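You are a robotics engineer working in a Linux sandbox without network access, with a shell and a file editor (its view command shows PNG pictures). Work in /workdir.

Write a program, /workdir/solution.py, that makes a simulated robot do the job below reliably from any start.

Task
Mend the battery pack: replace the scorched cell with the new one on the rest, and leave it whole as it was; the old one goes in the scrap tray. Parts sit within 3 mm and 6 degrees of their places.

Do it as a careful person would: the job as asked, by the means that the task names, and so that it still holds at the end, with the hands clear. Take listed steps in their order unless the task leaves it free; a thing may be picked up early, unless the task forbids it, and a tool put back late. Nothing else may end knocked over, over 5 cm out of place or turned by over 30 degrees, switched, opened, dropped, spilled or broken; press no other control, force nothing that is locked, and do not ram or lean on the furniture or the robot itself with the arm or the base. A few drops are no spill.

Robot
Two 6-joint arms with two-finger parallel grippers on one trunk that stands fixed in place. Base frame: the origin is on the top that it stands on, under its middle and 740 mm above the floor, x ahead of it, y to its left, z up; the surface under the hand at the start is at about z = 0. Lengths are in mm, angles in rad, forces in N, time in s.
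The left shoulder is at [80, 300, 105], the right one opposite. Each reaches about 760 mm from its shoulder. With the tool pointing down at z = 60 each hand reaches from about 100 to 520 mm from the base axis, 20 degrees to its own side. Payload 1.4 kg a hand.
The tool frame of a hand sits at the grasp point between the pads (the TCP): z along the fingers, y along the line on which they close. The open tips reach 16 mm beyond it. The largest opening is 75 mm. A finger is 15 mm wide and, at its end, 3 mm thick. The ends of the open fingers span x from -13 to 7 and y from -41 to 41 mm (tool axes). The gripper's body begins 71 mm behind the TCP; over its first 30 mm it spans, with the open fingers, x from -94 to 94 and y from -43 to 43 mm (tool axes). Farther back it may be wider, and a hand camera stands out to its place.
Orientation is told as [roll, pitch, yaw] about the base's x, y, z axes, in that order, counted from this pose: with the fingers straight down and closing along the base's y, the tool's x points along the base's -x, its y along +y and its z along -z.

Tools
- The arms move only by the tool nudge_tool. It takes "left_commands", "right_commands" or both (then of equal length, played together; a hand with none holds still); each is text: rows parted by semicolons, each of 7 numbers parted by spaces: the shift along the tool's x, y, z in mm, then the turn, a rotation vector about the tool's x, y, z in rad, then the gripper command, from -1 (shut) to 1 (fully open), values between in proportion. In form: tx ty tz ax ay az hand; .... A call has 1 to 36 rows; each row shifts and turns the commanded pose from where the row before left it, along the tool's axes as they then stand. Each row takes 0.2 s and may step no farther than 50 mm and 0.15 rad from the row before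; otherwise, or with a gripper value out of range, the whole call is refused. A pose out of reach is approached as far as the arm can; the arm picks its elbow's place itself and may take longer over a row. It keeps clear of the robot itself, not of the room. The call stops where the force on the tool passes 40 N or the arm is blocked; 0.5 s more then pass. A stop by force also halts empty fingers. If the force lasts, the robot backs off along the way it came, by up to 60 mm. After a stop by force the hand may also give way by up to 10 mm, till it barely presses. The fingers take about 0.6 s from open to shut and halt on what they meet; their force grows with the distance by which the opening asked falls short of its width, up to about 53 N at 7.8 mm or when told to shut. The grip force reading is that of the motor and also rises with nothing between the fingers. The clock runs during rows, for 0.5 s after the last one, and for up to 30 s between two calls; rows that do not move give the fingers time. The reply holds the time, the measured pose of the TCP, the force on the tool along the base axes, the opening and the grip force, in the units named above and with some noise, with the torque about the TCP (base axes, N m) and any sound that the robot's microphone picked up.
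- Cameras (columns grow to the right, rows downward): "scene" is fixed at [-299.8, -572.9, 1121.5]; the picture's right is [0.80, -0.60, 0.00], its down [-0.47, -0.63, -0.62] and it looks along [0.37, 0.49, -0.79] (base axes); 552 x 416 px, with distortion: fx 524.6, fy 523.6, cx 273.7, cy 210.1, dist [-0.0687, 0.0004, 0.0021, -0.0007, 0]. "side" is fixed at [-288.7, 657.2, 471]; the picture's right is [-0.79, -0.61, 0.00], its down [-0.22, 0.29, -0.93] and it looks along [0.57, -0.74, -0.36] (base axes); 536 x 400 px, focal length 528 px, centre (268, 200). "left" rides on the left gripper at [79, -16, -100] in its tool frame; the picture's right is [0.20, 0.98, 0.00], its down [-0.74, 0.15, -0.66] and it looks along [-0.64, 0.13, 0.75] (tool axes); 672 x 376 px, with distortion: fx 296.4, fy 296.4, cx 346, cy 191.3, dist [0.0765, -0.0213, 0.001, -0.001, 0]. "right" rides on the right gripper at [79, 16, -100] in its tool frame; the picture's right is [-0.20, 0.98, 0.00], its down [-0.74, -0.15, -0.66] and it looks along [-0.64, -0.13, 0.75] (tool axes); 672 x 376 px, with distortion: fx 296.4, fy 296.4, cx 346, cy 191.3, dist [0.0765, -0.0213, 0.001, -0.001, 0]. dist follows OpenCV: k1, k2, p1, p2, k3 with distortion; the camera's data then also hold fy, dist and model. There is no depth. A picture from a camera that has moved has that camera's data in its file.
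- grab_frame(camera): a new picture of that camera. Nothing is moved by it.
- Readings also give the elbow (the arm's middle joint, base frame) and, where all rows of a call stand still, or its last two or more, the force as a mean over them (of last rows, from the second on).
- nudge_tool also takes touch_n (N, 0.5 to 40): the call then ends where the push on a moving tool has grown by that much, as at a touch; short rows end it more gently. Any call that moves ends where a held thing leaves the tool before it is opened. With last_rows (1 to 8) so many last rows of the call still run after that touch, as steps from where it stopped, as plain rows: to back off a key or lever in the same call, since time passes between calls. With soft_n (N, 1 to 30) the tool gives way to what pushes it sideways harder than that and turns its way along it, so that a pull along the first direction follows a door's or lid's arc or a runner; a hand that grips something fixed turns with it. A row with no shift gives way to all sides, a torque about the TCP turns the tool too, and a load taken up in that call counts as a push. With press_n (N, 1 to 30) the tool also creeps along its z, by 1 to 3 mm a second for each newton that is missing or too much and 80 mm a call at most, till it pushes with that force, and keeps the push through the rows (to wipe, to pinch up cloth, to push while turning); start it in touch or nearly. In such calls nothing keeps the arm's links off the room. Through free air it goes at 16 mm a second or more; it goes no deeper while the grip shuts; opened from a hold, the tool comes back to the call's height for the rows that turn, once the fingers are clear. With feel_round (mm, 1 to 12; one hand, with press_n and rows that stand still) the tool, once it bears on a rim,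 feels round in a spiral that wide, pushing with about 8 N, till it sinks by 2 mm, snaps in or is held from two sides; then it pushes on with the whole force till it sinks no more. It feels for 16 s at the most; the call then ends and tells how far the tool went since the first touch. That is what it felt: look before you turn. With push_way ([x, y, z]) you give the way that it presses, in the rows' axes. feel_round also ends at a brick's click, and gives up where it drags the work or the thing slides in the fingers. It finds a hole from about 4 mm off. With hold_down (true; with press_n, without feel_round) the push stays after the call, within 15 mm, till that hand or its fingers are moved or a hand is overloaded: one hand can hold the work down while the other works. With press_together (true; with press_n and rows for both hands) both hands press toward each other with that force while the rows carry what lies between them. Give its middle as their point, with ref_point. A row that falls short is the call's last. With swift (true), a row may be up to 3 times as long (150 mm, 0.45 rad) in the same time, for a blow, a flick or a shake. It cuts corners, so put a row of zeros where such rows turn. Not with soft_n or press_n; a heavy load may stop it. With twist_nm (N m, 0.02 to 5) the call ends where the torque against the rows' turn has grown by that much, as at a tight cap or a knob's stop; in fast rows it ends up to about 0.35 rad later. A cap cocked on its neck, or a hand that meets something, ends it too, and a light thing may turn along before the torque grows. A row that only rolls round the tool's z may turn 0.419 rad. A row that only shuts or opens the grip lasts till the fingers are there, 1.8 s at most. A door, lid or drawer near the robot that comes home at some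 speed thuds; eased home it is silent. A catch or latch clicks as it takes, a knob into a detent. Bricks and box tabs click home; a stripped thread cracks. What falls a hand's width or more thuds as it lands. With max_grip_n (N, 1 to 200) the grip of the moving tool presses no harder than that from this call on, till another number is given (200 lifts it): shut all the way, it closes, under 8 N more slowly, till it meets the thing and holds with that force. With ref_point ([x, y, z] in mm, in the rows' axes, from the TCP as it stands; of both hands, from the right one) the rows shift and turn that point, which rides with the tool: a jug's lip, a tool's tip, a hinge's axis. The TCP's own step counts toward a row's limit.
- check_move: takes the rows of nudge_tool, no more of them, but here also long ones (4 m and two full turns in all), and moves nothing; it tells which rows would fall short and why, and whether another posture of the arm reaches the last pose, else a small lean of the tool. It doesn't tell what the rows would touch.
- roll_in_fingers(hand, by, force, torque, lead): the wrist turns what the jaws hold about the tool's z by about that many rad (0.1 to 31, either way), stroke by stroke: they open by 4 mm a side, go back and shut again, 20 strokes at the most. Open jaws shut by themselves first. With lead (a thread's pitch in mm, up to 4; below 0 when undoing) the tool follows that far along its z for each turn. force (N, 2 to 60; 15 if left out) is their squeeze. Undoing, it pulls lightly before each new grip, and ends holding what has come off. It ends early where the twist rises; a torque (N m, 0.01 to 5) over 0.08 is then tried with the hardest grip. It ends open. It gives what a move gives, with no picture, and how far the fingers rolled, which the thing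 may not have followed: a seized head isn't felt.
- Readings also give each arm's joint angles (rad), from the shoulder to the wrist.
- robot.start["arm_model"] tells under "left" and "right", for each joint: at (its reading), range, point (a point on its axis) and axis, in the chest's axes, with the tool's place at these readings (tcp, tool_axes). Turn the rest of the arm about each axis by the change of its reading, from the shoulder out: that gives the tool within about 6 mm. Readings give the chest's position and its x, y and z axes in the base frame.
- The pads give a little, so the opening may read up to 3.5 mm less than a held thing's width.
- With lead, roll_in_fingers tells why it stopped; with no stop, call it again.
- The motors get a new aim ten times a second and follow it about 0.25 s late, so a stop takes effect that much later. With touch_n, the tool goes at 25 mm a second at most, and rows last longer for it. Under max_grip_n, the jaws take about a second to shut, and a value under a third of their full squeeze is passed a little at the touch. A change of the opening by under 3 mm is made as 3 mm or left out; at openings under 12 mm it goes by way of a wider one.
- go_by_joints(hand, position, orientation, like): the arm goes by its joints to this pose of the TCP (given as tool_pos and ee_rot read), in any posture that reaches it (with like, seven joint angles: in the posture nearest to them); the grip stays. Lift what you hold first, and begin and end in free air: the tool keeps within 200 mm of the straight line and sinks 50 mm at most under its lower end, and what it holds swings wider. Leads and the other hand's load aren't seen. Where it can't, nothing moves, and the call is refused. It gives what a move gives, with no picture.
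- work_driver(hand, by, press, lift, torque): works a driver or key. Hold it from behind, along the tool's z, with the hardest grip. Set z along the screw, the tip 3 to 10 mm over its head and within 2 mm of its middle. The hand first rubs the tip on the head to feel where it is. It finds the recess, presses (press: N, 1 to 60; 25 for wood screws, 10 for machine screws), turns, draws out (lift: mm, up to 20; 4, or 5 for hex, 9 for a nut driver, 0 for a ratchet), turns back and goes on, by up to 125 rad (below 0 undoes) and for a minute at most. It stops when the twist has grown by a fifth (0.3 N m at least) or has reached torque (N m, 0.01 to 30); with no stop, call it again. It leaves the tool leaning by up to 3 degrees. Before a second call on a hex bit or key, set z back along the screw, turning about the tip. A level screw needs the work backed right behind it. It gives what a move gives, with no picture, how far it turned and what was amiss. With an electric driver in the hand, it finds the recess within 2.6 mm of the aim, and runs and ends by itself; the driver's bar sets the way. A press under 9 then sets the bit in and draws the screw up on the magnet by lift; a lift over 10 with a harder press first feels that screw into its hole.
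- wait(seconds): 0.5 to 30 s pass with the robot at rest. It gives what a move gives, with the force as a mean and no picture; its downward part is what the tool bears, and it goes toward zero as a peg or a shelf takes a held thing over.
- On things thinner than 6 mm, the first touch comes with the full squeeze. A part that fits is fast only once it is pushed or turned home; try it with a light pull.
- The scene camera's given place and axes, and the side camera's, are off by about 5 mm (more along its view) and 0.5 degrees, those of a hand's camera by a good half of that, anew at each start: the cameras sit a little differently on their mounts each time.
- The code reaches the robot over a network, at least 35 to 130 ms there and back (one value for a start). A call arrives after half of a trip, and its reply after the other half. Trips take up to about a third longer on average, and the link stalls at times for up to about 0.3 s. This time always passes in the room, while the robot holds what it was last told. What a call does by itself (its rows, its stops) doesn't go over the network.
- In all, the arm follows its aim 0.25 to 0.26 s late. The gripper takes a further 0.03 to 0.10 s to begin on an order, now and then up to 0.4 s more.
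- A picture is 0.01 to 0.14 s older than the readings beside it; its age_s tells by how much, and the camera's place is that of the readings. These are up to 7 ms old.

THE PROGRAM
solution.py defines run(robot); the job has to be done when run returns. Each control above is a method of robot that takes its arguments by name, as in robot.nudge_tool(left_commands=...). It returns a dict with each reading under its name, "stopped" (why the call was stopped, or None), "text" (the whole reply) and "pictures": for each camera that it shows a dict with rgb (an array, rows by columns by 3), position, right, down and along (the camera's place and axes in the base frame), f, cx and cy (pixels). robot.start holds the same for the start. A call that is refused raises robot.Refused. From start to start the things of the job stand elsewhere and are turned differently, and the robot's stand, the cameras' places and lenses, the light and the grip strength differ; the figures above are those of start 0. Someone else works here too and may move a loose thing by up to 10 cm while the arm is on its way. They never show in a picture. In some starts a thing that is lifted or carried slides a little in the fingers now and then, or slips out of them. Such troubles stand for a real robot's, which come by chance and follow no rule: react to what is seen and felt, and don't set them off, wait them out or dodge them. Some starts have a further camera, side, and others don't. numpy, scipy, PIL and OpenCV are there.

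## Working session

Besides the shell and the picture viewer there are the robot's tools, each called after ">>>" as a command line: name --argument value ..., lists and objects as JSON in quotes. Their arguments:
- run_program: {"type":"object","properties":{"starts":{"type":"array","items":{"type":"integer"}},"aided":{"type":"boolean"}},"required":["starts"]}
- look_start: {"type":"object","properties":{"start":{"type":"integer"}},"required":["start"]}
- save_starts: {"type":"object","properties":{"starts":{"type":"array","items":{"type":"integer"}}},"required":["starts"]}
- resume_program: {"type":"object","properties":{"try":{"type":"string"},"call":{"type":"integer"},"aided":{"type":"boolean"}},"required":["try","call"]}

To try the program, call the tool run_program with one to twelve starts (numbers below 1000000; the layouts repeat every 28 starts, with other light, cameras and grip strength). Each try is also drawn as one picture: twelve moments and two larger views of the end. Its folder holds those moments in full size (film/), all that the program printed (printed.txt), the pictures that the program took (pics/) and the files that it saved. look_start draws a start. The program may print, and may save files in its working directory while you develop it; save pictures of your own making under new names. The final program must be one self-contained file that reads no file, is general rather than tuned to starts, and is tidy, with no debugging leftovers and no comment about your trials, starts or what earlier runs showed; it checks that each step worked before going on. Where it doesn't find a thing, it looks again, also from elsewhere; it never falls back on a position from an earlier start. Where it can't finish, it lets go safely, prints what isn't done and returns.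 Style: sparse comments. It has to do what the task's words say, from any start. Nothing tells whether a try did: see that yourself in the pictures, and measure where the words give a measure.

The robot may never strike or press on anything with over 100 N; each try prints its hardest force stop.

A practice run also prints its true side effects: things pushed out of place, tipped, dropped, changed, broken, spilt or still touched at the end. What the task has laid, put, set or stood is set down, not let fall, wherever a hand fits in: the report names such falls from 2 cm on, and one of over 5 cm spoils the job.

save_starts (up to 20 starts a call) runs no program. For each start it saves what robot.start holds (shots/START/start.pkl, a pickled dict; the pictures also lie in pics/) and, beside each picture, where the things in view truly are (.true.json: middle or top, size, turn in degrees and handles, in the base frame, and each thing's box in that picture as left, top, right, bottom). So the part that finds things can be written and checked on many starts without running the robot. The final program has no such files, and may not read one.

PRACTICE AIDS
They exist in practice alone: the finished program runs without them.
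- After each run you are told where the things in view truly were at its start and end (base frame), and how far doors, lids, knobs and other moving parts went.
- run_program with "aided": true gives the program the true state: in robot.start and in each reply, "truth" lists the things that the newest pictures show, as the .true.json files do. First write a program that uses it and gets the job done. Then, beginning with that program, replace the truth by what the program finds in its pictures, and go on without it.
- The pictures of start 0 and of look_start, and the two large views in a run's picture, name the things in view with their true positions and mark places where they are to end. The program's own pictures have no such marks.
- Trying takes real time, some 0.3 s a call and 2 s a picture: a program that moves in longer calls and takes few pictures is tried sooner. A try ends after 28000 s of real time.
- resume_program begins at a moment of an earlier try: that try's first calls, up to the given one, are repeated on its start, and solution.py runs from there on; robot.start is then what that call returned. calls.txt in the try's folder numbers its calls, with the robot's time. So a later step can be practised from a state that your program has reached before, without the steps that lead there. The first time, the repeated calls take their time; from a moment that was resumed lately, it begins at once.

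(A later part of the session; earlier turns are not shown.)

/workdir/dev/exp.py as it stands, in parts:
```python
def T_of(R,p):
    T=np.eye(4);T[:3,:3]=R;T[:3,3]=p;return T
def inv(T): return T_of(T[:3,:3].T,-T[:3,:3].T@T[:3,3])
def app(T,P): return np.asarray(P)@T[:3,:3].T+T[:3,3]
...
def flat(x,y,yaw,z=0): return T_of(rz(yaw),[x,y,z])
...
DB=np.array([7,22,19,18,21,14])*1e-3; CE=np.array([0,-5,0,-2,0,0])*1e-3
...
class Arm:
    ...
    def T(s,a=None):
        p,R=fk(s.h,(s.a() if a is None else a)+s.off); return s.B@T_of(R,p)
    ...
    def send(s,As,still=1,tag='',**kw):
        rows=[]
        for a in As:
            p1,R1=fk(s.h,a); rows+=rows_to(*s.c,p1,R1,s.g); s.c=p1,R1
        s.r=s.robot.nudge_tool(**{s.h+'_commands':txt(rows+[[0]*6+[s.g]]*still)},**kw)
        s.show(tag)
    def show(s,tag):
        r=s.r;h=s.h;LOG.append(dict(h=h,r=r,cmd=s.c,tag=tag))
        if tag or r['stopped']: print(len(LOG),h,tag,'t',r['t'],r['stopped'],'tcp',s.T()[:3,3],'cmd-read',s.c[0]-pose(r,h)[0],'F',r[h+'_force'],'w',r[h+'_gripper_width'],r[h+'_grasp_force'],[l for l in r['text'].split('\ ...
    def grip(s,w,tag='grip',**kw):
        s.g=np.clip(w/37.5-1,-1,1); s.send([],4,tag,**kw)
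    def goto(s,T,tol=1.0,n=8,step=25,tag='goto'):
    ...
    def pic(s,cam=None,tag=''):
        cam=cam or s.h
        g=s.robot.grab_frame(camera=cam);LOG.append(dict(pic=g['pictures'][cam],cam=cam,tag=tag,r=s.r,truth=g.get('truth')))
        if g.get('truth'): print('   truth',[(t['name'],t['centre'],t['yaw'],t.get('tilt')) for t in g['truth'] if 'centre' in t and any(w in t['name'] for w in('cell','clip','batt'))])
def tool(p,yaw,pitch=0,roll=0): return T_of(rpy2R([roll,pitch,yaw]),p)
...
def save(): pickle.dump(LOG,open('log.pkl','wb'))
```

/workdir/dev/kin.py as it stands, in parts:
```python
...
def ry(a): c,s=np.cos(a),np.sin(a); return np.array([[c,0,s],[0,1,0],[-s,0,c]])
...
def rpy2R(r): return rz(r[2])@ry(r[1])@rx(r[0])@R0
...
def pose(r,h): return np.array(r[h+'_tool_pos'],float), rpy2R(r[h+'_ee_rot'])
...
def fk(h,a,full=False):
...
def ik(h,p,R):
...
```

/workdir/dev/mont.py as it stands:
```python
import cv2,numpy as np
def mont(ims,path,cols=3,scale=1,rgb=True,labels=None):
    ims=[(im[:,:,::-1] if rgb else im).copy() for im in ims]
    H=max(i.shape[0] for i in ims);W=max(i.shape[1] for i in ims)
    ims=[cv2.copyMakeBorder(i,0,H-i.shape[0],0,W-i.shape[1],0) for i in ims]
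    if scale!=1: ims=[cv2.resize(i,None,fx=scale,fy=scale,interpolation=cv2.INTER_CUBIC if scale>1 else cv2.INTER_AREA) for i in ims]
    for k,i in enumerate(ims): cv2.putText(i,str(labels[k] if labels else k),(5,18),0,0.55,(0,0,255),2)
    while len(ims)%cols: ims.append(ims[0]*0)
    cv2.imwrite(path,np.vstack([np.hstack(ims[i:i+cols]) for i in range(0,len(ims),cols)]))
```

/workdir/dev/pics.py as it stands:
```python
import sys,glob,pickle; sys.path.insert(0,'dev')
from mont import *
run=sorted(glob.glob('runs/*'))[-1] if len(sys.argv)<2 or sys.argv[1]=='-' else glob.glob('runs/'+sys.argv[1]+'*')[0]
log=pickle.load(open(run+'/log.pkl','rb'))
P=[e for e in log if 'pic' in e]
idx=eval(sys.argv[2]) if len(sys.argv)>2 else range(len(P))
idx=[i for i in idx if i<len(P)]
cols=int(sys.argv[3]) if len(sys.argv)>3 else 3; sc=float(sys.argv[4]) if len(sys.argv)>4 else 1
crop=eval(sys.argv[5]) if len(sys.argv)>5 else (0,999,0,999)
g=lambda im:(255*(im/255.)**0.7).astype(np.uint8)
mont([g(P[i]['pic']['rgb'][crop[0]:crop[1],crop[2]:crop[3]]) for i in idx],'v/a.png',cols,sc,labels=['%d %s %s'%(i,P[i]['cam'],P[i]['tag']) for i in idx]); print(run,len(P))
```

>>> run_program --starts '[1]' --aided true

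```text
start 1: the program ran to its end; ended at 33 s after 33 calls; force stops 0; side effects: none; picture: runs/006_start1/film.png
truly, at the start (base frame, mm): battery shell middle [221.0, -15.0, 8.0], turned -35.0 degrees; cell middle [72.0, 129.0, 9.0], turned 25.0 degrees; battery lid middle [217.0, -20.0, 15.0], turned -35.0 degrees; lid clip middle [132.0, 39.0, 15.0], turned -35.0 degrees; lid clip middle [303.0, -79.0, 15.0], turned -35.0 degrees; scrap tray top [286.0, -288.0, 4.0], turned -125.0 degrees; scrap tray middle [286.0, -288.0, 14.0], turned -125.0 degrees; rest middle [270.0, 260.0, 7.0], turned -90.0 degrees; leaflet middle [523.0, -34.0, 133.0], turned -89.0 degrees; orange keycap middle [231.0, 522.0, 12.0], turned -90.0 degrees; switch plate middle [350.0, 580.0, 16.0], turned -90.0 degrees; thumb nut middle [290.0, 580.0, 12.0], turned 0.0 degrees; keycap board middle [265.0, 580.0, 7.0], turned -90.0 degrees; red keycap middle [173.0, 522.0, 12.0], turned -90.0 degrees; purple keycap middle [231.0, 580.0, 12.0], turned -90.0 degrees; blue keycap middle [173.0, 580.0, 12.0], turned -90.0 degrees
truly, at the end (base frame, mm): battery shell middle [227.0, -14.0, 8.0], turned -34.0 degrees; cell middle [72.0, 129.0, 9.0], turned 25.0 degrees; battery lid middle [223.0, -19.0, 15.0], turned -34.0 degrees; lid clip middle [137.0, 39.0, 15.0], turned -34.0 degrees; lid clip middle [310.0, -77.0, 15.0], turned -34.0 degrees; scrap tray top [286.0, -288.0, 4.0], turned -125.0 degrees; scrap tray middle [286.0, -288.0, 14.0], turned -125.0 degrees; leaflet middle [523.0, -34.0, 133.0], turned -89.0 degrees; rest middle [270.0, 260.0, 7.0], turned -90.0 degrees
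, 25.0, 0), ('battery lid', [217.0, -20.0, 16.0], -35.0, 0), ('lid clip', [131.0, 39.0, 15.0], -35.0, 0), ('lid clip', [303.0, -79.0, 16.0], -35.0, 0)]
26 right shift t 24.8 None tcp [306.2 -78.4  28.9] cmd-read [ 1.7  2.8 11.3] F [-1.9, -1.5, -5.3] w 40.1 58.8 []
   truth [('battery shell', [224.0, -14.0, 10.0], -35.0, 1), ('cell', [72.0, 129.0, 9.0], 25.0, 0), ('battery lid', [221.0, -20.0, 18.0], -35.0, 1), ('lid clip', [135.0, 39.0, 16.0], -35.0, 1), ('lid clip', [306.0, -79.0, 19.0], -35.0, 1)]
28 right shift t 26.1 None tcp [307.6 -79.4  31.6] cmd-read [ 0.3  3.8 14.6] F [-1.8, -0.9, -4.6] w 40.1 58.9 []
   truth [('battery shell', [226.0, -16.0, 12.0], -35.0, 2), ('cell', [72.0, 129.0, 9.0], 25.0, 0), ('battery lid', [222.0, -21.0, 19.0], -35.0, 2), ('lid clip', [137.0, 38.0, 16.0], -35.0, 2), ('lid clip', [308.0, -80.0, 22.0], -35.0, 1)]
30 right shift t 27.4 None tcp [307.9 -80.   35.3] cmd-read [-0.3  4.1 16.8] F [-1.3, -1.5, -5.0] w 40.1 58.8 []
   truth [('battery shell', [227.0, -16.0, 15.0], -35.0, 2), ('cell', [72.0, 129.0, 9.0], 25.0, 0), ('battery lid', [223.0, -21.0, 23.0], -35.0, 2), ('lid clip', [137.0, 38.0, 19.0], -35.0, 2), ('lid clip', [308.0, -80.0, 25.0], -35.0, 1)]
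32 right shift t 28.7 None tcp [307.7 -79.8  40.1] cmd-read [-0.1  4.  18.3] F [-0.1, 0.2, -4.6] w 40.1 58.6 []
   truth [('battery shell', [226.0, -16.0, 20.0], -34.0, 2), ('cell', [72.0, 129.0, 9.0], 25.0, 0), ('battery lid', [223.0, -22.0, 27.0], -35.0, 2), ('lid clip', [137.0, 37.0, 24.0], -34.0, 2), ('lid clip', [308.0, -80.0, 30.0], -34.0, 2)]
   truth [('battery shell', [226.0, -16.0, 20.0], -34.0, 2), ('cell', [72.0, 129.0, 9.0], 25.0, 0), ('battery lid', [223.0, -21.0, 27.0], -35.0, 2), ('lid clip', [137.0, 37.0, 24.0], -34.0, 2), ('lid clip', [308.0, -80.0, 30.0], -34.0, 2)]
35 right shift t 31.1 None tcp [309.8 -79.1  30.1] cmd-read [-1.6  3.5 -1.4] F [4.0, 1.3, 0.9] w 40.1 59.0 []
   truth [('battery shell', [227.0, -15.0, 11.0], -35.0, 1), ('cell', [72.0, 129.0, 9.0], 25.0, 0), ('battery lid', [223.0, -21.0, 18.0], -35.0, 1), ('lid clip', [137.0, 38.0, 16.0], -35.0, 1), ('lid clip', [309.0, -79.0, 20.0], -35.0, 2)]
37 right grip t 32.7 None tcp [309.6 -79.1  29.7] cmd-read [-1.5  3.5 -1.2] F [1.6, 1.3, 1.5] w 59.8 0.0 []
   truth [('battery shell', [227.0, -14.0, 8.0], -34.0, 0), ('cell', [72.0, 129.0, 9.0], 25.0, 0), ('battery lid', [223.0, -19.0, 15.0], -34.0, 0), ('lid clip', [137.0, 39.0, 15.0], -34.0, 0), ('lid clip', [310.0, -77.0, 15.0], -34.0, 0)]
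```

```bash
cd /workdir; cat $(ls -d runs/* | tail -1)/printed.txt | cut -c1-330; python3 dev/pics.py - "[0,1,2,3,4,6,7,8,9,10,11,12]"
```

```text
2 right goto t 2.4 None tcp [ 289.1 -148.2  128.3] cmd-read [-6.8 -2.8  5.4] F [4.2, 1.8, 0.5] w 75.1 0.0 []
4 right goto it0 t 4.6 None tcp [302.2 -78.6  71.3] cmd-read [-0.6  0.3 -9.5] F [0.9, -0.5, 1.8] w 75.1 0.1 []
6 left goto t 6.8 None tcp [277.9 203.9 131.1] cmd-read [-2.7 -5.9  1.1] F [4.2, -0.2, 1.9] w 75.1 0.0 []
8 left goto it0 t 11.2 None tcp [261.6  29.3 102.8] cmd-read [-4.5 -2.9 -7.9] F [0.0, 1.3, 3.3] w 75.1 0.1 []
   truth [('battery shell', [221.0, -15.0, 8.0], -35.0, 0), ('cell', [72.0, 129.0, 9.0], 25.0, 0), ('battery lid', [217.0, -20.0, 15.0], -35.0, 0), ('lid clip', [132.0, 39.0, 15.0], -35.0, 0), ('lid clip', [303.0, -79.0, 15.0], -35.0, 0)]
18 right goto it7 t 20.1 None tcp [303.6 -78.3  24. ] cmd-read [4.5 2.7 4.3] F [-2.0, -2.5, -1.8] w 75.1 0.1 []
   truth [('battery shell', [221.0, -15.0, 8.0], -35.0, 0), ('cell', [72.0, 129.0, 9.0], 25.0, 0), ('battery lid', [217.0, -20.0, 15.0], -35.0, 0), ('lid clip', [132.0, 39.0, 15.0], -35.0, 0), ('lid clip', [303.0, -79.0, 15.0], -35.0, 0)]
   truth [('battery shell', [221.0, -15.0, 8.0], -35.0, 0), ('cell', [72.0, 129.0, 9.0], 25.0, 0), ('battery lid', [217.0, -20.0, 15.0], -35.0, 0), ('lid clip', [132.0, 39.0, 15.0], -35.0, 0), ('lid clip', [303.0, -79.0, 15.0], -35.0, 0)]
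21 right grip t 22.1 None tcp [303.8 -77.9  24.6] cmd-read [4.  2.2 3.6] F [-0.9, -1.0, 0.0] w 40.1 59.4 []
   truth [('battery shell', [221.0, -14.0, 8.0], -34.0, 0), ('cell', [72.0, 129.0, 9.0], 25.0, 0), ('battery lid', [217.0, -20.0, 15.0], -35.0, 0), ('lid clip', [131.0, 39.0, 15.0], -34.0, 0), ('lid clip', [303.0, -79.0, 15.0], -35.0, 0)]
   truth [('battery shell', [221.0, -14.0, 8.0], -34.0, 0), ('cell', [72.0, 129.0, 9.0], 25.0, 0), ('battery lid', [217.0, -20.0, 15.0], -35.0, 0), ('lid clip', [131.0, 39.0, 15.0], -34.0, 0), ('lid clip', [303.0, -79.0, 15.0], -35.0, 0)]
24 right shift t 23.5 None tcp [303.6 -78.2  25.4] cmd-read [4.5 2.6 8.9] F [-1.9, -2.1, -1.5] w 40.1 58.8 []
   truth [('battery shell', [221.0, -14.0, 8.0], -35.0, 0), ('cell', [72.0, 129.0, 9.0], 25.0, 0), ('battery lid', [217.0, -20.0, 16.0], -35.0, 0), ('lid clip', [131.0, 39.0, 15.0], -35.0, 0), ('lid clip', [303.0, -79.0, 16.0], -35.0, 0)]
26 right shift t 24.8 None tcp [306.2 -78.4  28.9] cmd-read [ 1.7  2.8 11.3] F [-1.9, -1.5, -5.3] w 40.1 58.8 []
   truth [('battery shell', [224.0, -14.0, 10.0], -35.0, 1), ('cell', [72.0, 129.0, 9.0], 25.0, 0), ('battery lid', [221.0, -20.0, 18.0], -35.0, 1), ('lid clip', [135.0, 39.0, 16.0], -35.0, 1), ('lid clip', [306.0, -79.0, 19.0], -35.0, 1)]
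28 right shift t 26.1 None tcp [307.6 -79.4  31.6] cmd-read [ 0.3  3.8 14.6] F [-1.8, -0.9, -4.6] w 40.1 58.9 []
   truth [('battery shell', [226.0, -16.0, 12.0], -35.0, 2), ('cell', [72.0, 129.0, 9.0], 25.0, 0), ('battery lid', [222.0, -21.0, 19.0], -35.0, 2), ('lid clip', [137.0, 38.0, 16.0], -35.0, 2), ('lid clip', [308.0, -80.0, 22.0], -35.0, 1)]
30 right shift t 27.4 None tcp [307.9 -80.   35.3] cmd-read [-0.3  4.1 16.8] F [-1.3, -1.5, -5.0] w 40.1 58.8 []
   truth [('battery shell', [227.0, -16.0, 15.0], -35.0, 2), ('cell', [72.0, 129.0, 9.0], 25.0, 0), ('battery lid', [223.0, -21.0, 23.0], -35.0, 2), ('lid clip', [137.0, 38.0, 19.0], -35.0, 2), ('lid clip', [308.0, -80.0, 25.0], -35.0, 1)]
32 right shift t 28.7 None tcp [307.7 -79.8  40.1] cmd-read [-0.1  4.  18.3] F [-0.1, 0.2, -4.6] w 40.1 58.6 []
   truth [('battery shell', [226.0, -16.0, 20.0], -34.0, 2), ('cell', [72.0, 129.0, 9.0], 25.0, 0), ('battery lid', [223.0, -22.0, 27.0], -35.0, 2), ('lid clip', [137.0, 37.0, 24.0], -34.0, 2), ('lid clip', [308.0, -80.0, 30.0], -34.0, 2)]
   truth [('battery shell', [226.0, -16.0, 20.0], -34.0, 2), ('cell', [72.0, 129.0, 9.0], 25.0, 0), ('battery lid', [223.0, -21.0, 27.0], -35.0, 2), ('lid clip', [137.0, 37.0, 24.0], -34.0, 2), ('lid clip', [308.0, -80.0, 30.0], -34.0, 2)]
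35 right shift t 31.1 None tcp [309.8 -79.1  30.1] cmd-read [-1.6  3.5 -1.4] F [4.0, 1.3, 0.9] w 40.1 59.0 []
   truth [('battery shell', [227.0, -15.0, 11.0], -35.0, 1), ('cell', [72.0, 129.0, 9.0], 25.0, 0), ('battery lid', [223.0, -21.0, 18.0], -35.0, 1), ('lid clip', [137.0, 38.0, 16.0], -35.0, 1), ('lid clip', [309.0, -79.0, 20.0], -35.0, 2)]
37 right grip t 32.7 None tcp [309.6 -79.1  29.7] cmd-read [-1.5  3.5 -1.2] F [1.6, 1.3, 1.5] w 59.8 0.0 []
   truth [('battery shell', [227.0, -14.0, 8.0], -34.0, 0), ('cell', [72.0, 129.0, 9.0], 25.0, 0), ('battery lid', [223.0, -19.0, 15.0], -34.0, 0), ('lid clip', [137.0, 39.0, 15.0], -34.0, 0), ('lid clip', [310.0, -77.0, 15.0], -34.0, 0)]
runs/006_start1 13
```

View /workdir/v/a.png

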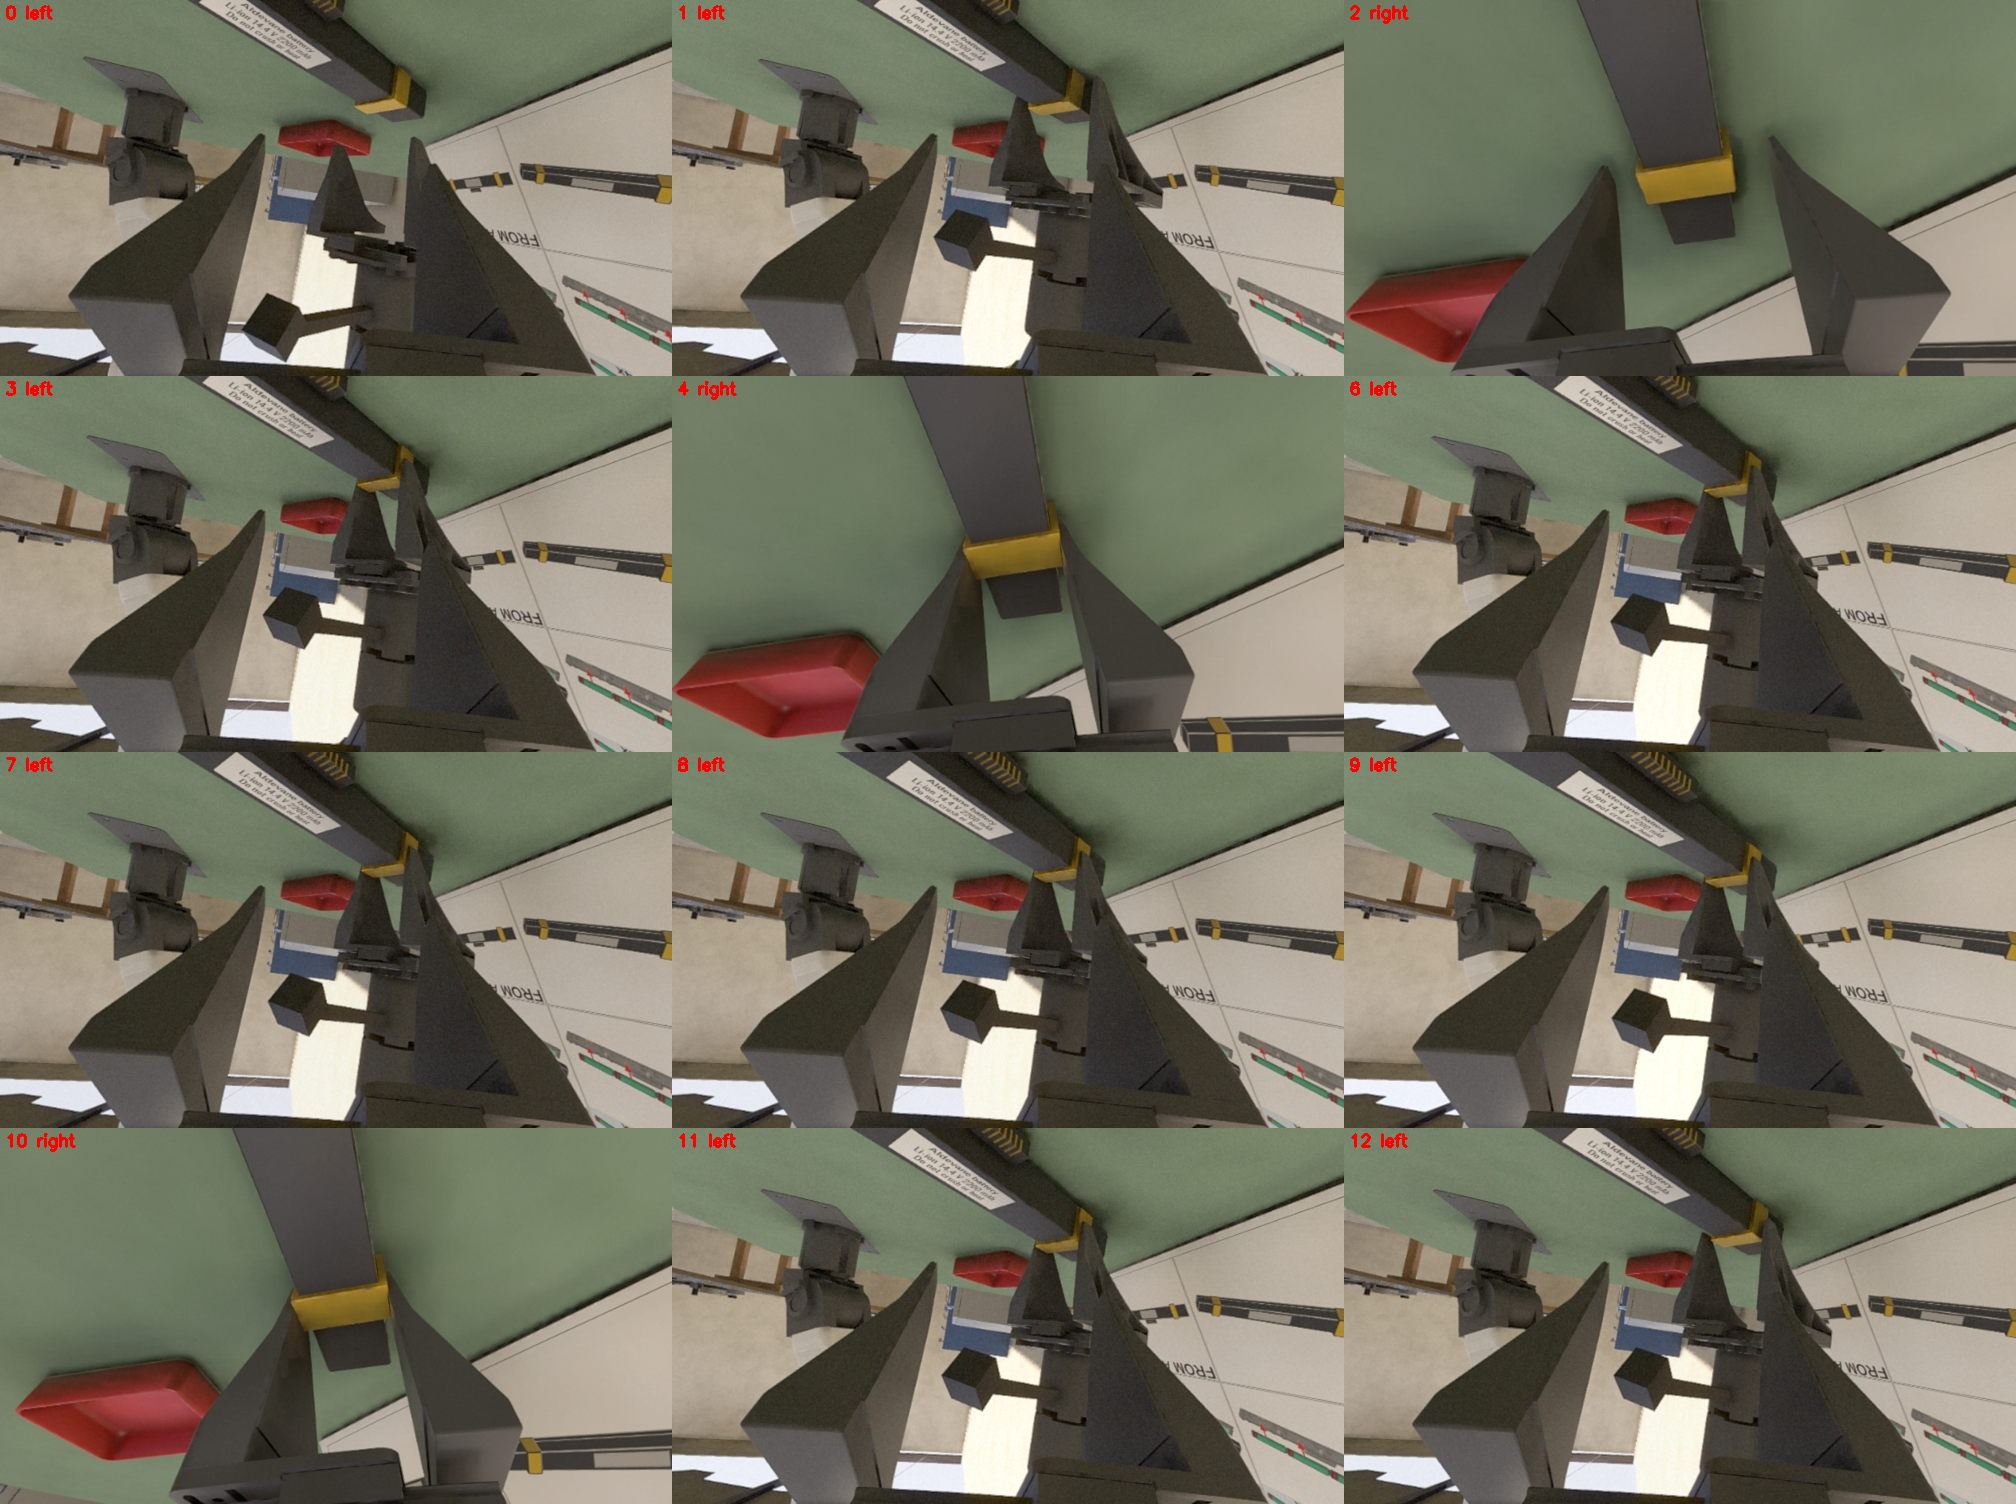

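```bash
cd /workdir; cat > dev/id3.py <<'EOF'
import sys; sys.path.insert(0,'dev')
from kin import *
np.set_printoptions(precision=2,suppress=True,linewidth=220)
log=pickle.load(open('runs/004_start1/log.pkl','rb'))
D=[(e['h'],ik(e['h'],*e['cmd']),e['r']) for e in log[1:] if e['h']=='right']
D+=[('right',e[1],e[3]) for e in pickle.load(open('runs/005_start1/log.pkl','rb'))]
for name in ('pinvJv','first3','full','damp.1','damp.3','w.1','w.3'):
    A=[];b=[]
    for h,c,r in D:
        a=ik(h,*pose(r,h));J=fk(h,a,True)[4].copy();J[:3]/=1000
        if name=='pinvJv': M=np.linalg.pinv(J[:3].T)
        elif name=='first3': M=np.c_[np.linalg.inv(J[:3,:3].T),np.zeros((3,3))]
        elif name=='full': M=np.linalg.inv(J.T)[:3]
        elif name.startswith('damp'): M=np.linalg.solve(J@J.T+float(name[4:])**2*np.eye(6),J)[:3]
        else: M=np.linalg.solve(J@J.T+np.diag([0,0,0,1,1,1])*(1/float(name[1:]))**2*.1,J)[:3]
        A.append(np.c_[M*(c-a),M]);b.append(r[h+'_force'])
    A=np.vstack(A);b=np.concatenate(b);x=np.linalg.lstsq(A,b,rcond=1e-4)[0];print(name,x,np.std(A@x-b))
A=[];b=[]
for h,c,r in D:
    a=ik(h,*pose(r,h));J=fk(h,a,True)[4].copy();J[:3]/=1000
    A.append(np.r_[c-a,1]);b.append(J.T@np.r_[r[h+'_force'],r[h+'_wrist_torque']])
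print(np.linalg.lstsq(np.array(A),np.array(b),rcond=None)[0].T)
EOF
python3 dev/id3.py
```

```text
pinvJv [-24.63 -11.24 -94.76  13.56   2.35 -33.26   0.03   0.36  -0.42   0.43   0.03  -0.24] 1.1352212177884022
first3 [-18.73  -8.43 -40.47   0.     0.     0.     0.01  -0.03  -0.02   0.     0.     0.  ] 1.3444143905807635
full [-24.05 -26.48 -23.74  -1.97 -34.38  -0.52   2.09   0.09   0.24   0.18   0.42  -2.08] 0.8231913100415882
damp.1 [-28.08 -34.98 -37.95  -6.58 -37.98  -0.69   1.38   0.05   0.26   0.17   0.4   -1.37] 0.8260271420620995
damp.3 [ -59.16  -78.21 -155.8   -27.3   -25.64   -3.69   -2.33   -0.14    0.35    0.15    0.45    2.5 ] 0.910524025470916
w.1 [-25.18 -12.97 -89.96  12.29   2.18 -18.38   0.04   0.5   -0.48   0.61   0.    -0.1 ] 1.1312820220728639
w.3 [-25.95 -26.27 -66.32  -2.3    2.1   -5.32   0.04   1.04  -0.07   1.23  -0.12   0.05] 1.0616178247356558
[[-18.69   2.27   0.41  -0.88   0.43   1.84   0.03]
 [  2.57  -3.49 -24.74   0.24   0.18  -1.57   0.05]
 [  5.66  23.87 -47.97  -0.01  -0.79  -2.25   0.21]
 [  3.23  25.83 -23.4   -3.03  -0.99  -1.18   0.15]
 [-12.14   0.96   2.2   -0.27  -2.73  -1.4    0.01]
 [ -3.71  -1.04   1.59   0.2    0.63  -3.86  -0.  ]]
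```

```bash
cd /workdir; cat >> dev/exp.py <<'EOF'
K=np.array([80,80,80,10,10,10.])
def push(s,F,a=None,n=4,tag='push',**kw):
    a=s.a() if a is None else a
    J=fk(s.h,a,True)[4]; d=J[:3].T@np.array(F)/1000/K
    c0=ik(s.h,*s.c); c1=a+CE+d+DB*np.clip(d/.02,-1,1)*.5
    s.send([c0+(c1-c0)*i/n for i in range(1,n+1)],2,'%s %s da %s'%(tag,F,np.round((s.a()-a)*1000)),**kw)
Arm.push=push
EOF
cat > dev/e1.py <<'EOF'
def run(robot):
    L,R=Arm(robot,'left'),Arm(robot,'right')
    yaw=np.arctan2(-118,171); P=flat(217.4,-20,yaw)
    try:
        R.goto(tool([290,-150,130],0),n=0)
        R.goto(tool(app(P,[104,0,70]),yaw),2)
        R.goto(tool(app(P,[104,0,24]),yaw),1.5,step=10)
        R.grip(0)
        L.goto(tool([280,200,130],0),n=0); L.grip(0)
        tip=T_of(np.eye(3),[0,0,-16])
        L.goto(tool(app(P,[-15,0,70]),-1.15,-.7)@tip,3)
        L.goto(tool(app(P,[-15,0,26]),-1.15,-.7)@tip,1.5,step=10)
        L.pic();L.pic('side')
        a=L.a()
        for f in (5,15,25,30): L.push([0,0,-f],a)
        L.pic();L.pic('side')
        a=R.a(); z0=R.T()[2,3]
        for f in range(4,30,2):
            R.push([0,0,f],a,2); L.r=R.r; print('     left',L.T()[:3,3],L.r['left_force'])
            if R.T()[2,3]>z0+12: break
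        L.pic();R.pic()
    finally: save()
EOF
cat dev/kin.py dev/exp.py dev/e1.py > solution.py
```

```text
(no output)
```

>>> run_program --starts '[1]' --aided true

```text
start 1: the program ran to its end; ended at 51 s after 40 calls; force stops 0; side effects: pack lid is still touched; pack clip1 is still touched; picture: runs/007_start1/film.png
truly, at the start (base frame, mm): battery shell middle [221.0, -15.0, 8.0], turned -35.0 degrees; cell middle [72.0, 129.0, 9.0], turned 25.0 degrees; battery lid middle [217.0, -20.0, 15.0], turned -35.0 degrees; lid clip middle [132.0, 39.0, 15.0], turned -35.0 degrees; lid clip middle [303.0, -79.0, 15.0], turned -35.0 degrees; scrap tray top [286.0, -288.0, 4.0], turned -125.0 degrees; scrap tray middle [286.0, -288.0, 14.0], turned -125.0 degrees; rest middle [270.0, 260.0, 7.0], turned -90.0 degrees; leaflet middle [523.0, -34.0, 133.0], turned -89.0 degrees; orange keycap middle [231.0, 522.0, 12.0], turned -90.0 degrees; switch plate middle [350.0, 580.0, 16.0], turned -90.0 degrees; thumb nut middle [290.0, 580.0, 12.0], turned 0.0 degrees; keycap board middle [265.0, 580.0, 7.0], turned -90.0 degrees; red keycap middle [173.0, 522.0, 12.0], turned -90.0 degrees; purple keycap middle [231.0, 580.0, 12.0], turned -90.0 degrees; blue keycap middle [173.0, 580.0, 12.0], turned -90.0 degrees
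truly, at the end (base frame, mm): battery shell middle [223.0, -16.0, 12.0], turned -35.0 degrees; cell middle [72.0, 129.0, 9.0], turned 25.0 degrees; battery lid middle [219.0, -21.0, 19.0], turned -35.0 degrees; lid clip middle [134.0, 39.0, 16.0], turned -35.0 degrees; lid clip middle [304.0, -80.0, 21.0], turned -35.0 degrees; scrap tray top [286.0, -288.0, 4.0], turned -125.0 degrees; scrap tray middle [286.0, -288.0, 14.0], turned -125.0 degrees; leaflet middle [523.0, -34.0, 133.0], turned -89.0 degrees; rest middle [270.0, 260.0, 7.0], turned -90.0 degrees

35 right push [0, 0, 10] da [ 0.  0. -3.  5.  4. -2.] t 37.9 None tcp [303.  -79.5  26. ] cmd-read [-0.3  9.3 26.1] F [0.1, -0.4, -10.5] w 40.1 58.1 []
     left [195.    1.2  32.6] [-0.4, -0.7, 17.6]
36 right push [0, 0, 12] da [-0. -0. -3.  6.  4. -2.] t 39.3 None tcp [303.  -79.5  26.1] cmd-read [-0.8 10.5 29.9] F [1.3, 0.2, -13.3] w 40.1 58.9 []
     left [195.1   1.2  32.6] [-2.2, -1.5, 18.2]
37 right push [0, 0, 14] da [-0.  0. -4.  7.  5. -3.] t 40.6 None tcp [303.2 -79.7  26.2] cmd-read [-1.6 11.8 33.7] F [0.0, 0.0, -12.5] w 40.1 58.8 []
     left [195.1   1.2  32.6] [-0.3, -1.2, 17.1]
38 right push [0, 0, 16] da [-2.  0. -4.  7.  6. -3.] t 42.0 None tcp [302.9 -79.2  26.7] cmd-read [-1.9 12.6 37.4] F [0.8, -0.4, -13.9] w 40.1 59.2 []
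     left [195.2   1.3  32.6] [-0.9, -0.7, 17.7]
39 right push [0, 0, 18] da [-0. -2. -4.  7.  6. -2.] t 43.4 None tcp [303.4 -79.6  27.1] cmd-read [-2.8 14.2 41.1] F [2.0, 0.4, -14.4] w 40.1 58.7 []
     left [195.3   1.   33. ] [-0.7, -0.7, 18.0]
40 right push [0, 0, 20] da [-2. -2. -5.  8.  6. -2.] t 44.8 None tcp [303.3 -79.5  28. ] cmd-read [-3.3 15.2 44.1] F [0.1, 0.3, -15.4] w 40.1 59.0 []
     left [195.4   1.   33. ] [-1.2, -1.2, 17.5]
41 right push [0, 0, 22] da [-2. -2. -9. 14.  7. -3.] t 46.2 None tcp [303.1 -79.7  28.8] cmd-read [-4.2 16.4 47.3] F [0.3, 0.4, -17.8] w 40.1 59.5 []
     left [195.4   1.   33.1] [-1.1, 0.0, 17.6]
42 right push [0, 0, 24] da [ -2.  -2. -11.  18.   6.  -3.] t 47.9 None tcp [303.5 -79.5  30.6] cmd-read [-5.  17.3 49.7] F [-0.1, 0.9, -19.1] w 40.1 59.2 []
     left [195.8   1.1  33.5] [-1.2, -0.9, 17.9]
43 right push [0, 0, 26] da [ -2.  -5. -16.  23.   6.  -3.] t 49.2 None tcp [303.3 -79.4  31.9] cmd-read [-5.9 18.5 52.6] F [0.8, 0.7, -18.8] w 40.1 58.5 []
     left [195.9   1.1  33.7] [-1.9, -0.9, 17.9]
44 right push [0, 0, 28] da [ -0.  -8. -16.  25.   3.  -2.] t 50.6 None tcp [303.  -79.7  33. ] cmd-read [-6.5 19.5 55.4] F [0.2, 1.4, -19.6] w 40.1 58.9 []
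     left [196.2   0.9  34.2] [-1.0, 0.2, 18.0]
   truth [('battery shell', [223.0, -16.0, 12.0], -35.0, 1), ('cell', [72.0, 129.0, 9.0], 25.0, 0), ('battery lid', [219.0, -21.0, 19.0], -35.0, 1), ('lid clip', [134.0, 39.0, 16.0], -35.0, 1), ('lid clip', [304.0, -80.0, 21.0], -35.0, 1)]
   truth [('battery shell', [223.0, -16.0, 12.0], -35.0, 1), ('cell', [72.0, 129.0, 9.0], 25.0, 0), ('battery lid', [219.0, -21.0, 19.0], -35.0, 1), ('lid clip', [134.0, 39.0, 16.0], -35.0, 1), ('lid clip', [304.0, -80.0, 21.0], -35.0, 1)]
```

```bash
cd /workdir; grep -v truth $(ls -d runs/* | tail -1)/printed.txt | cut -c1-250; python3 dev/pics.py - "range(9)" 3 0.7
```

```text
2 right goto t 2.4 None tcp [ 289.1 -148.2  128.3] cmd-read [-6.8 -2.8  5.4] F [4.2, 1.8, 0.5] w 75.1 0.0 []
4 right goto it0 t 4.6 None tcp [302.2 -78.6  71.3] cmd-read [-0.6  0.3 -9.5] F [0.9, -0.5, 1.8] w 75.1 0.1 []
7 right goto it1 t 7.4 None tcp [303.3 -79.7  24.9] cmd-read [ 5.2  0.3 -2.4] F [-3.6, -2.9, -0.1] w 75.1 0.1 []
8 right grip t 9.0 None tcp [303.8 -79.6  25. ] cmd-read [ 4.7  0.4 -2.5] F [-3.8, -2.5, -0.2] w 40.1 59.2 []
10 left goto t 11.2 None tcp [277.6 202.8 132.1] cmd-read [-2.1 -4.5 -0.1] F [4.7, -0.9, 1.8] w 75.1 0.0 []
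11 left grip t 13.0 None tcp [277.3 202.7 131.9] cmd-read [-2.  -4.4 -0. ] F [2.6, -0.5, 1.0] w 0.0 43.1 []
13 left goto it0 t 16.8 None tcp [198.6  -2.3  82.8] cmd-read [-1.4 -0.1 -8.6] F [0.4, -0.3, 3.4] w 0.0 43.0 []
23 left goto it7 t 26.5 None tcp [200.2  -3.5  39.9] cmd-read [3.6 0.7 1.2] F [-0.9, 0.9, -0.4] w 0.0 42.8 []
26 left push [0, 0, -5] da [0. 0. 0. 0. 0. 0.] t 28.5 None tcp [198.3  -2.8  38.1] cmd-read [ -8.5  25.4 -25.8] F [-0.3, 0.2, 5.0] w 0.0 43.2 []
27 left push [0, 0, -15] da [-3.  2.  2.  2. -3. -1.] t 30.3 None tcp [196.   -0.5  35. ] cmd-read [-24.4  70.2 -56.7] F [-0.4, 1.0, 15.3] w 0.0 42.9 []
28 left push [0, 0, -25] da [-5.  6.  5. 11. -5. -3.] t 31.3 None tcp [194.7   0.8  32.2] cmd-read [-43.2 119.6 -76.3] F [-0.6, -2.0, 15.3] w 0.0 43.1 []
29 left push [0, 0, -30] da [-7. 11.  8. 12. -7. -4.] t 32.1 None tcp [194.5   1.2  31.9] cmd-read [-53.9 145.3 -82.9] F [-0.8, -1.4, 16.8] w 0.0 42.7 []
32 right push [0, 0, 4] da [0. 0. 0. 0. 0. 0.] t 33.7 None tcp [303.5 -79.5  25.4] cmd-read [-0.   4.7 12.7] F [-0.4, -0.1, -5.6] w 40.1 59.1 []
     left [194.7   1.2  31.9] [-0.3, -0.2, 17.6]
33 right push [0, 0, 6] da [-0.  2. -3.  4.  2. -2.] t 35.1 None tcp [303.3 -79.4  25.8] cmd-read [-0.1  6.4 17.9] F [0.4, -0.3, -7.6] w 40.1 59.0 []
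     left [194.8   1.2  31.9] [-0.7, -1.1, 18.0]
34 right push [0, 0, 8] da [-0.  1. -4.  6.  3. -2.] t 36.5 None tcp [303.2 -79.3  25.8] cmd-read [ 0.2  7.9 22.3] F [1.0, 0.8, -9.7] w 40.1 58.6 []
     left [195.    1.2  32.6] [-0.8, -1.3, 17.2]
35 right push [0, 0, 10] da [ 0.  0. -3.  5.  4. -2.] t 37.9 None tcp [303.  -79.5  26. ] cmd-read [-0.3  9.3 26.1] F [0.1, -0.4, -10.5] w 40.1 58.1 []
     left [195.    1.2  32.6] [-0.4, -0.7, 17.6]
36 right push [0, 0, 12] da [-0. -0. -3.  6.  4. -2.] t 39.3 None tcp [303.  -79.5  26.1] cmd-read [-0.8 10.5 29.9] F [1.3, 0.2, -13.3] w 40.1 58.9 []
     left [195.1   1.2  32.6] [-2.2, -1.5, 18.2]
37 right push [0, 0, 14] da [-0.  0. -4.  7.  5. -3.] t 40.6 None tcp [303.2 -79.7  26.2] cmd-read [-1.6 11.8 33.7] F [0.0, 0.0, -12.5] w 40.1 58.8 []
     left [195.1   1.2  32.6] [-0.3, -1.2, 17.1]
38 right push [0, 0, 16] da [-2.  0. -4.  7.  6. -3.] t 42.0 None tcp [302.9 -79.2  26.7] cmd-read [-1.9 12.6 37.4] F [0.8, -0.4, -13.9] w 40.1 59.2 []
     left [195.2   1.3  32.6] [-0.9, -0.7, 17.7]
39 right push [0, 0, 18] da [-0. -2. -4.  7.  6. -2.] t 43.4 None tcp [303.4 -79.6  27.1] cmd-read [-2.8 14.2 41.1] F [2.0, 0.4, -14.4] w 40.1 58.7 []
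     left [195.3   1.   33. ] [-0.7, -0.7, 18.0]
40 right push [0, 0, 20] da [-2. -2. -5.  8.  6. -2.] t 44.8 None tcp [303.3 -79.5  28. ] cmd-read [-3.3 15.2 44.1] F [0.1, 0.3, -15.4] w 40.1 59.0 []
     left [195.4   1.   33. ] [-1.2, -1.2, 17.5]
41 right push [0, 0, 22] da [-2. -2. -9. 14.  7. -3.] t 46.2 None tcp [303.1 -79.7  28.8] cmd-read [-4.2 16.4 47.3] F [0.3, 0.4, -17.8] w 40.1 59.5 []
     left [195.4   1.   33.1] [-1.1, 0.0, 17.6]
42 right push [0, 0, 24] da [ -2.  -2. -11.  18.   6.  -3.] t 47.9 None tcp [303.5 -79.5  30.6] cmd-read [-5.  17.3 49.7] F [-0.1, 0.9, -19.1] w 40.1 59.2 []
     left [195.8   1.1  33.5] [-1.2, -0.9, 17.9]
43 right push [0, 0, 26] da [ -2.  -5. -16.  23.   6.  -3.] t 49.2 None tcp [303.3 -79.4  31.9] cmd-read [-5.9 18.5 52.6] F [0.8, 0.7, -18.8] w 40.1 58.5 []
     left [195.9   1.1  33.7] [-1.9, -0.9, 17.9]
44 right push [0, 0, 28] da [ -0.  -8. -16.  25.   3.  -2.] t 50.6 None tcp [303.  -79.7  33. ] cmd-read [-6.5 19.5 55.4] F [0.2, 1.4, -19.6] w 40.1 58.9 []
     left [196.2   0.9  34.2] [-1.0, 0.2, 18.0]
runs/007_start1 6
```

View /workdir/v/a.png

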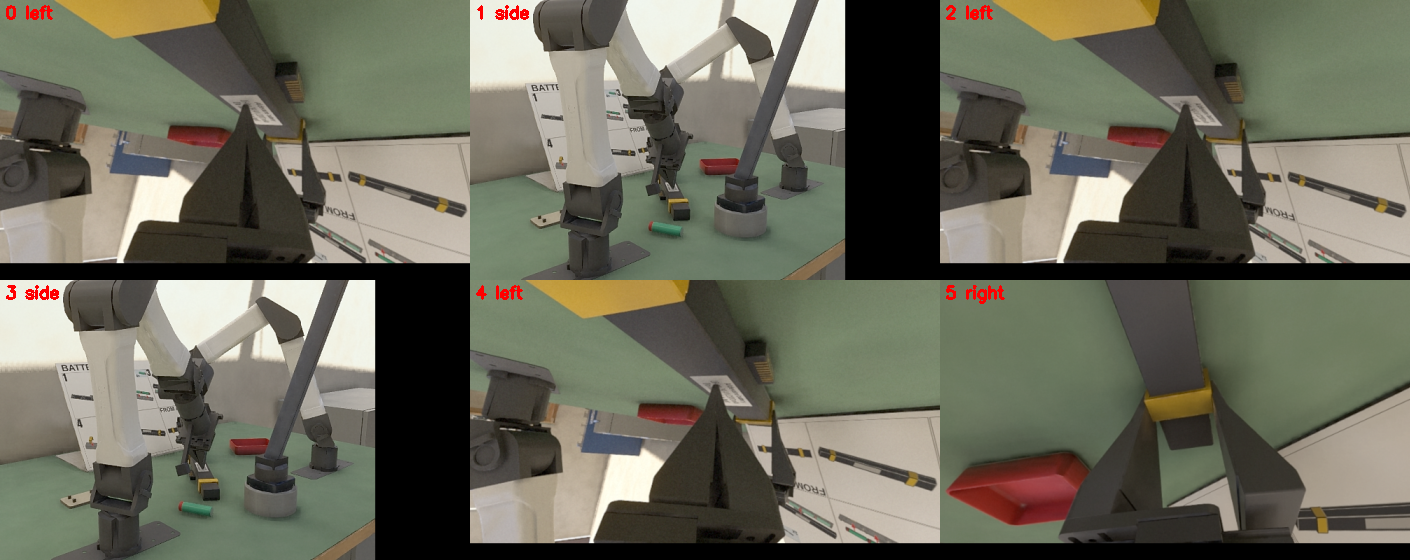

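```bash
cd /workdir; python3 -c "
import pickle
log=pickle.load(open('runs/007_start1/log.pkl','rb'))
for i in (26,27,28,43):
    r=log[i]['r'];print(i,[l for l in r['text'].split('\n') if not l.startswith(('left_','right_','chest'))], r['left_joint angles'], r['left_wrist_torque'])
"
```

```text
26 ['t: 30.3', "left joints allow a turn about the tool's z of: [2.269, -2.094]"] [1.154, -0.164, 0.0, 2.435, 0.14, 1.522, 0.12] [-0.12, -0.11, 0.04]
27 ['t: 31.3', "left hand out of reach, approached as far as the arm can: row 2 (row 2: the arm would meet the robot's body; short by 12.0 mm and 0.035 rad)", "left joints allow a turn about the tool's z of: [2.269, -2.094]"] [1.155, -0.159, 0.0, 2.438, 0.141, 1.52, 0.122] [-0.09, -0.12, 0.02]
28 ['t: 32.1', "left hand out of reach, approached as far as the arm can: row 1 (row 1: the arm would meet the robot's body; short by 7.0 mm and 0.035 rad)", "left joints allow a turn about the tool's z of: [2.269, -2.094]"] [1.155, -0.159, 0.0, 2.44, 0.141, 1.52, 0.122] [-0.09, -0.1, 0.01]
43 ['t: 50.6', "right joints allow a turn about the tool's z of: [0.873, -3.316]"] [1.155, -0.166, 0.0, 2.438, 0.141, 1.529, 0.113] [-0.1, -0.38, 0.04]
```

```bash
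cd /workdir; python3 - <<'EOF'
s=open('dev/exp.py').read()
s=s.replace("if 'sound' in l or 'hear' in l]","if not l.startswith(('left_','right_','chest','t:')) and 'joints allow' not in l]").replace("if tag or r['stopped']:","if tag or r['stopped'] or 'out of reach' in r['text']:")
s+='''
def lean(P,x,z,yaw,ang,tip=0): return P@T_of(ry(ang)@rpy2R([0,0,yaw]),[x,0,z])@T_of(np.eye(3),[0,0,-tip])
'''
open('dev/exp.py','w').write(s)
EOF
cat > dev/e1.py <<'EOF'
def run(robot):
    L,R=Arm(robot,'left'),Arm(robot,'right')
    yaw=np.arctan2(-118,171); P=flat(217.4,-20,yaw)
    try:
        R.goto(tool([290,-150,130],0),n=0)
        R.goto(lean(P,104,70,0,.35),2)
        R.goto(lean(P,106,24,0,.35),1.5,step=10,n=3)
        R.grip(0)
        L.goto(tool([280,200,130],0),n=0); L.grip(0)
        L.goto(lean(P,0,70,-np.pi/2,-.45,16),3)
        L.goto(lean(P,30,27,-np.pi/2,-.45,16),2,step=10,n=3)
        L.pic('scene');L.pic('side')
        a=L.a()
        for f in (5,15,25,32): L.push([0,0,-f],a)
        a=R.a(); z0=R.T()[2,3]
        for f in range(8,36,2):
            R.push([0,0,f],a,2); L.r=R.r; print('     left',L.T()[:3,3],L.r['left_force'])
            if R.T()[2,3]>z0+12: break
        L.pic();R.pic()
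    finally: save()
EOF
cat dev/kin.py dev/exp.py dev/e1.py > solution.py
```

```text
(no output)
```

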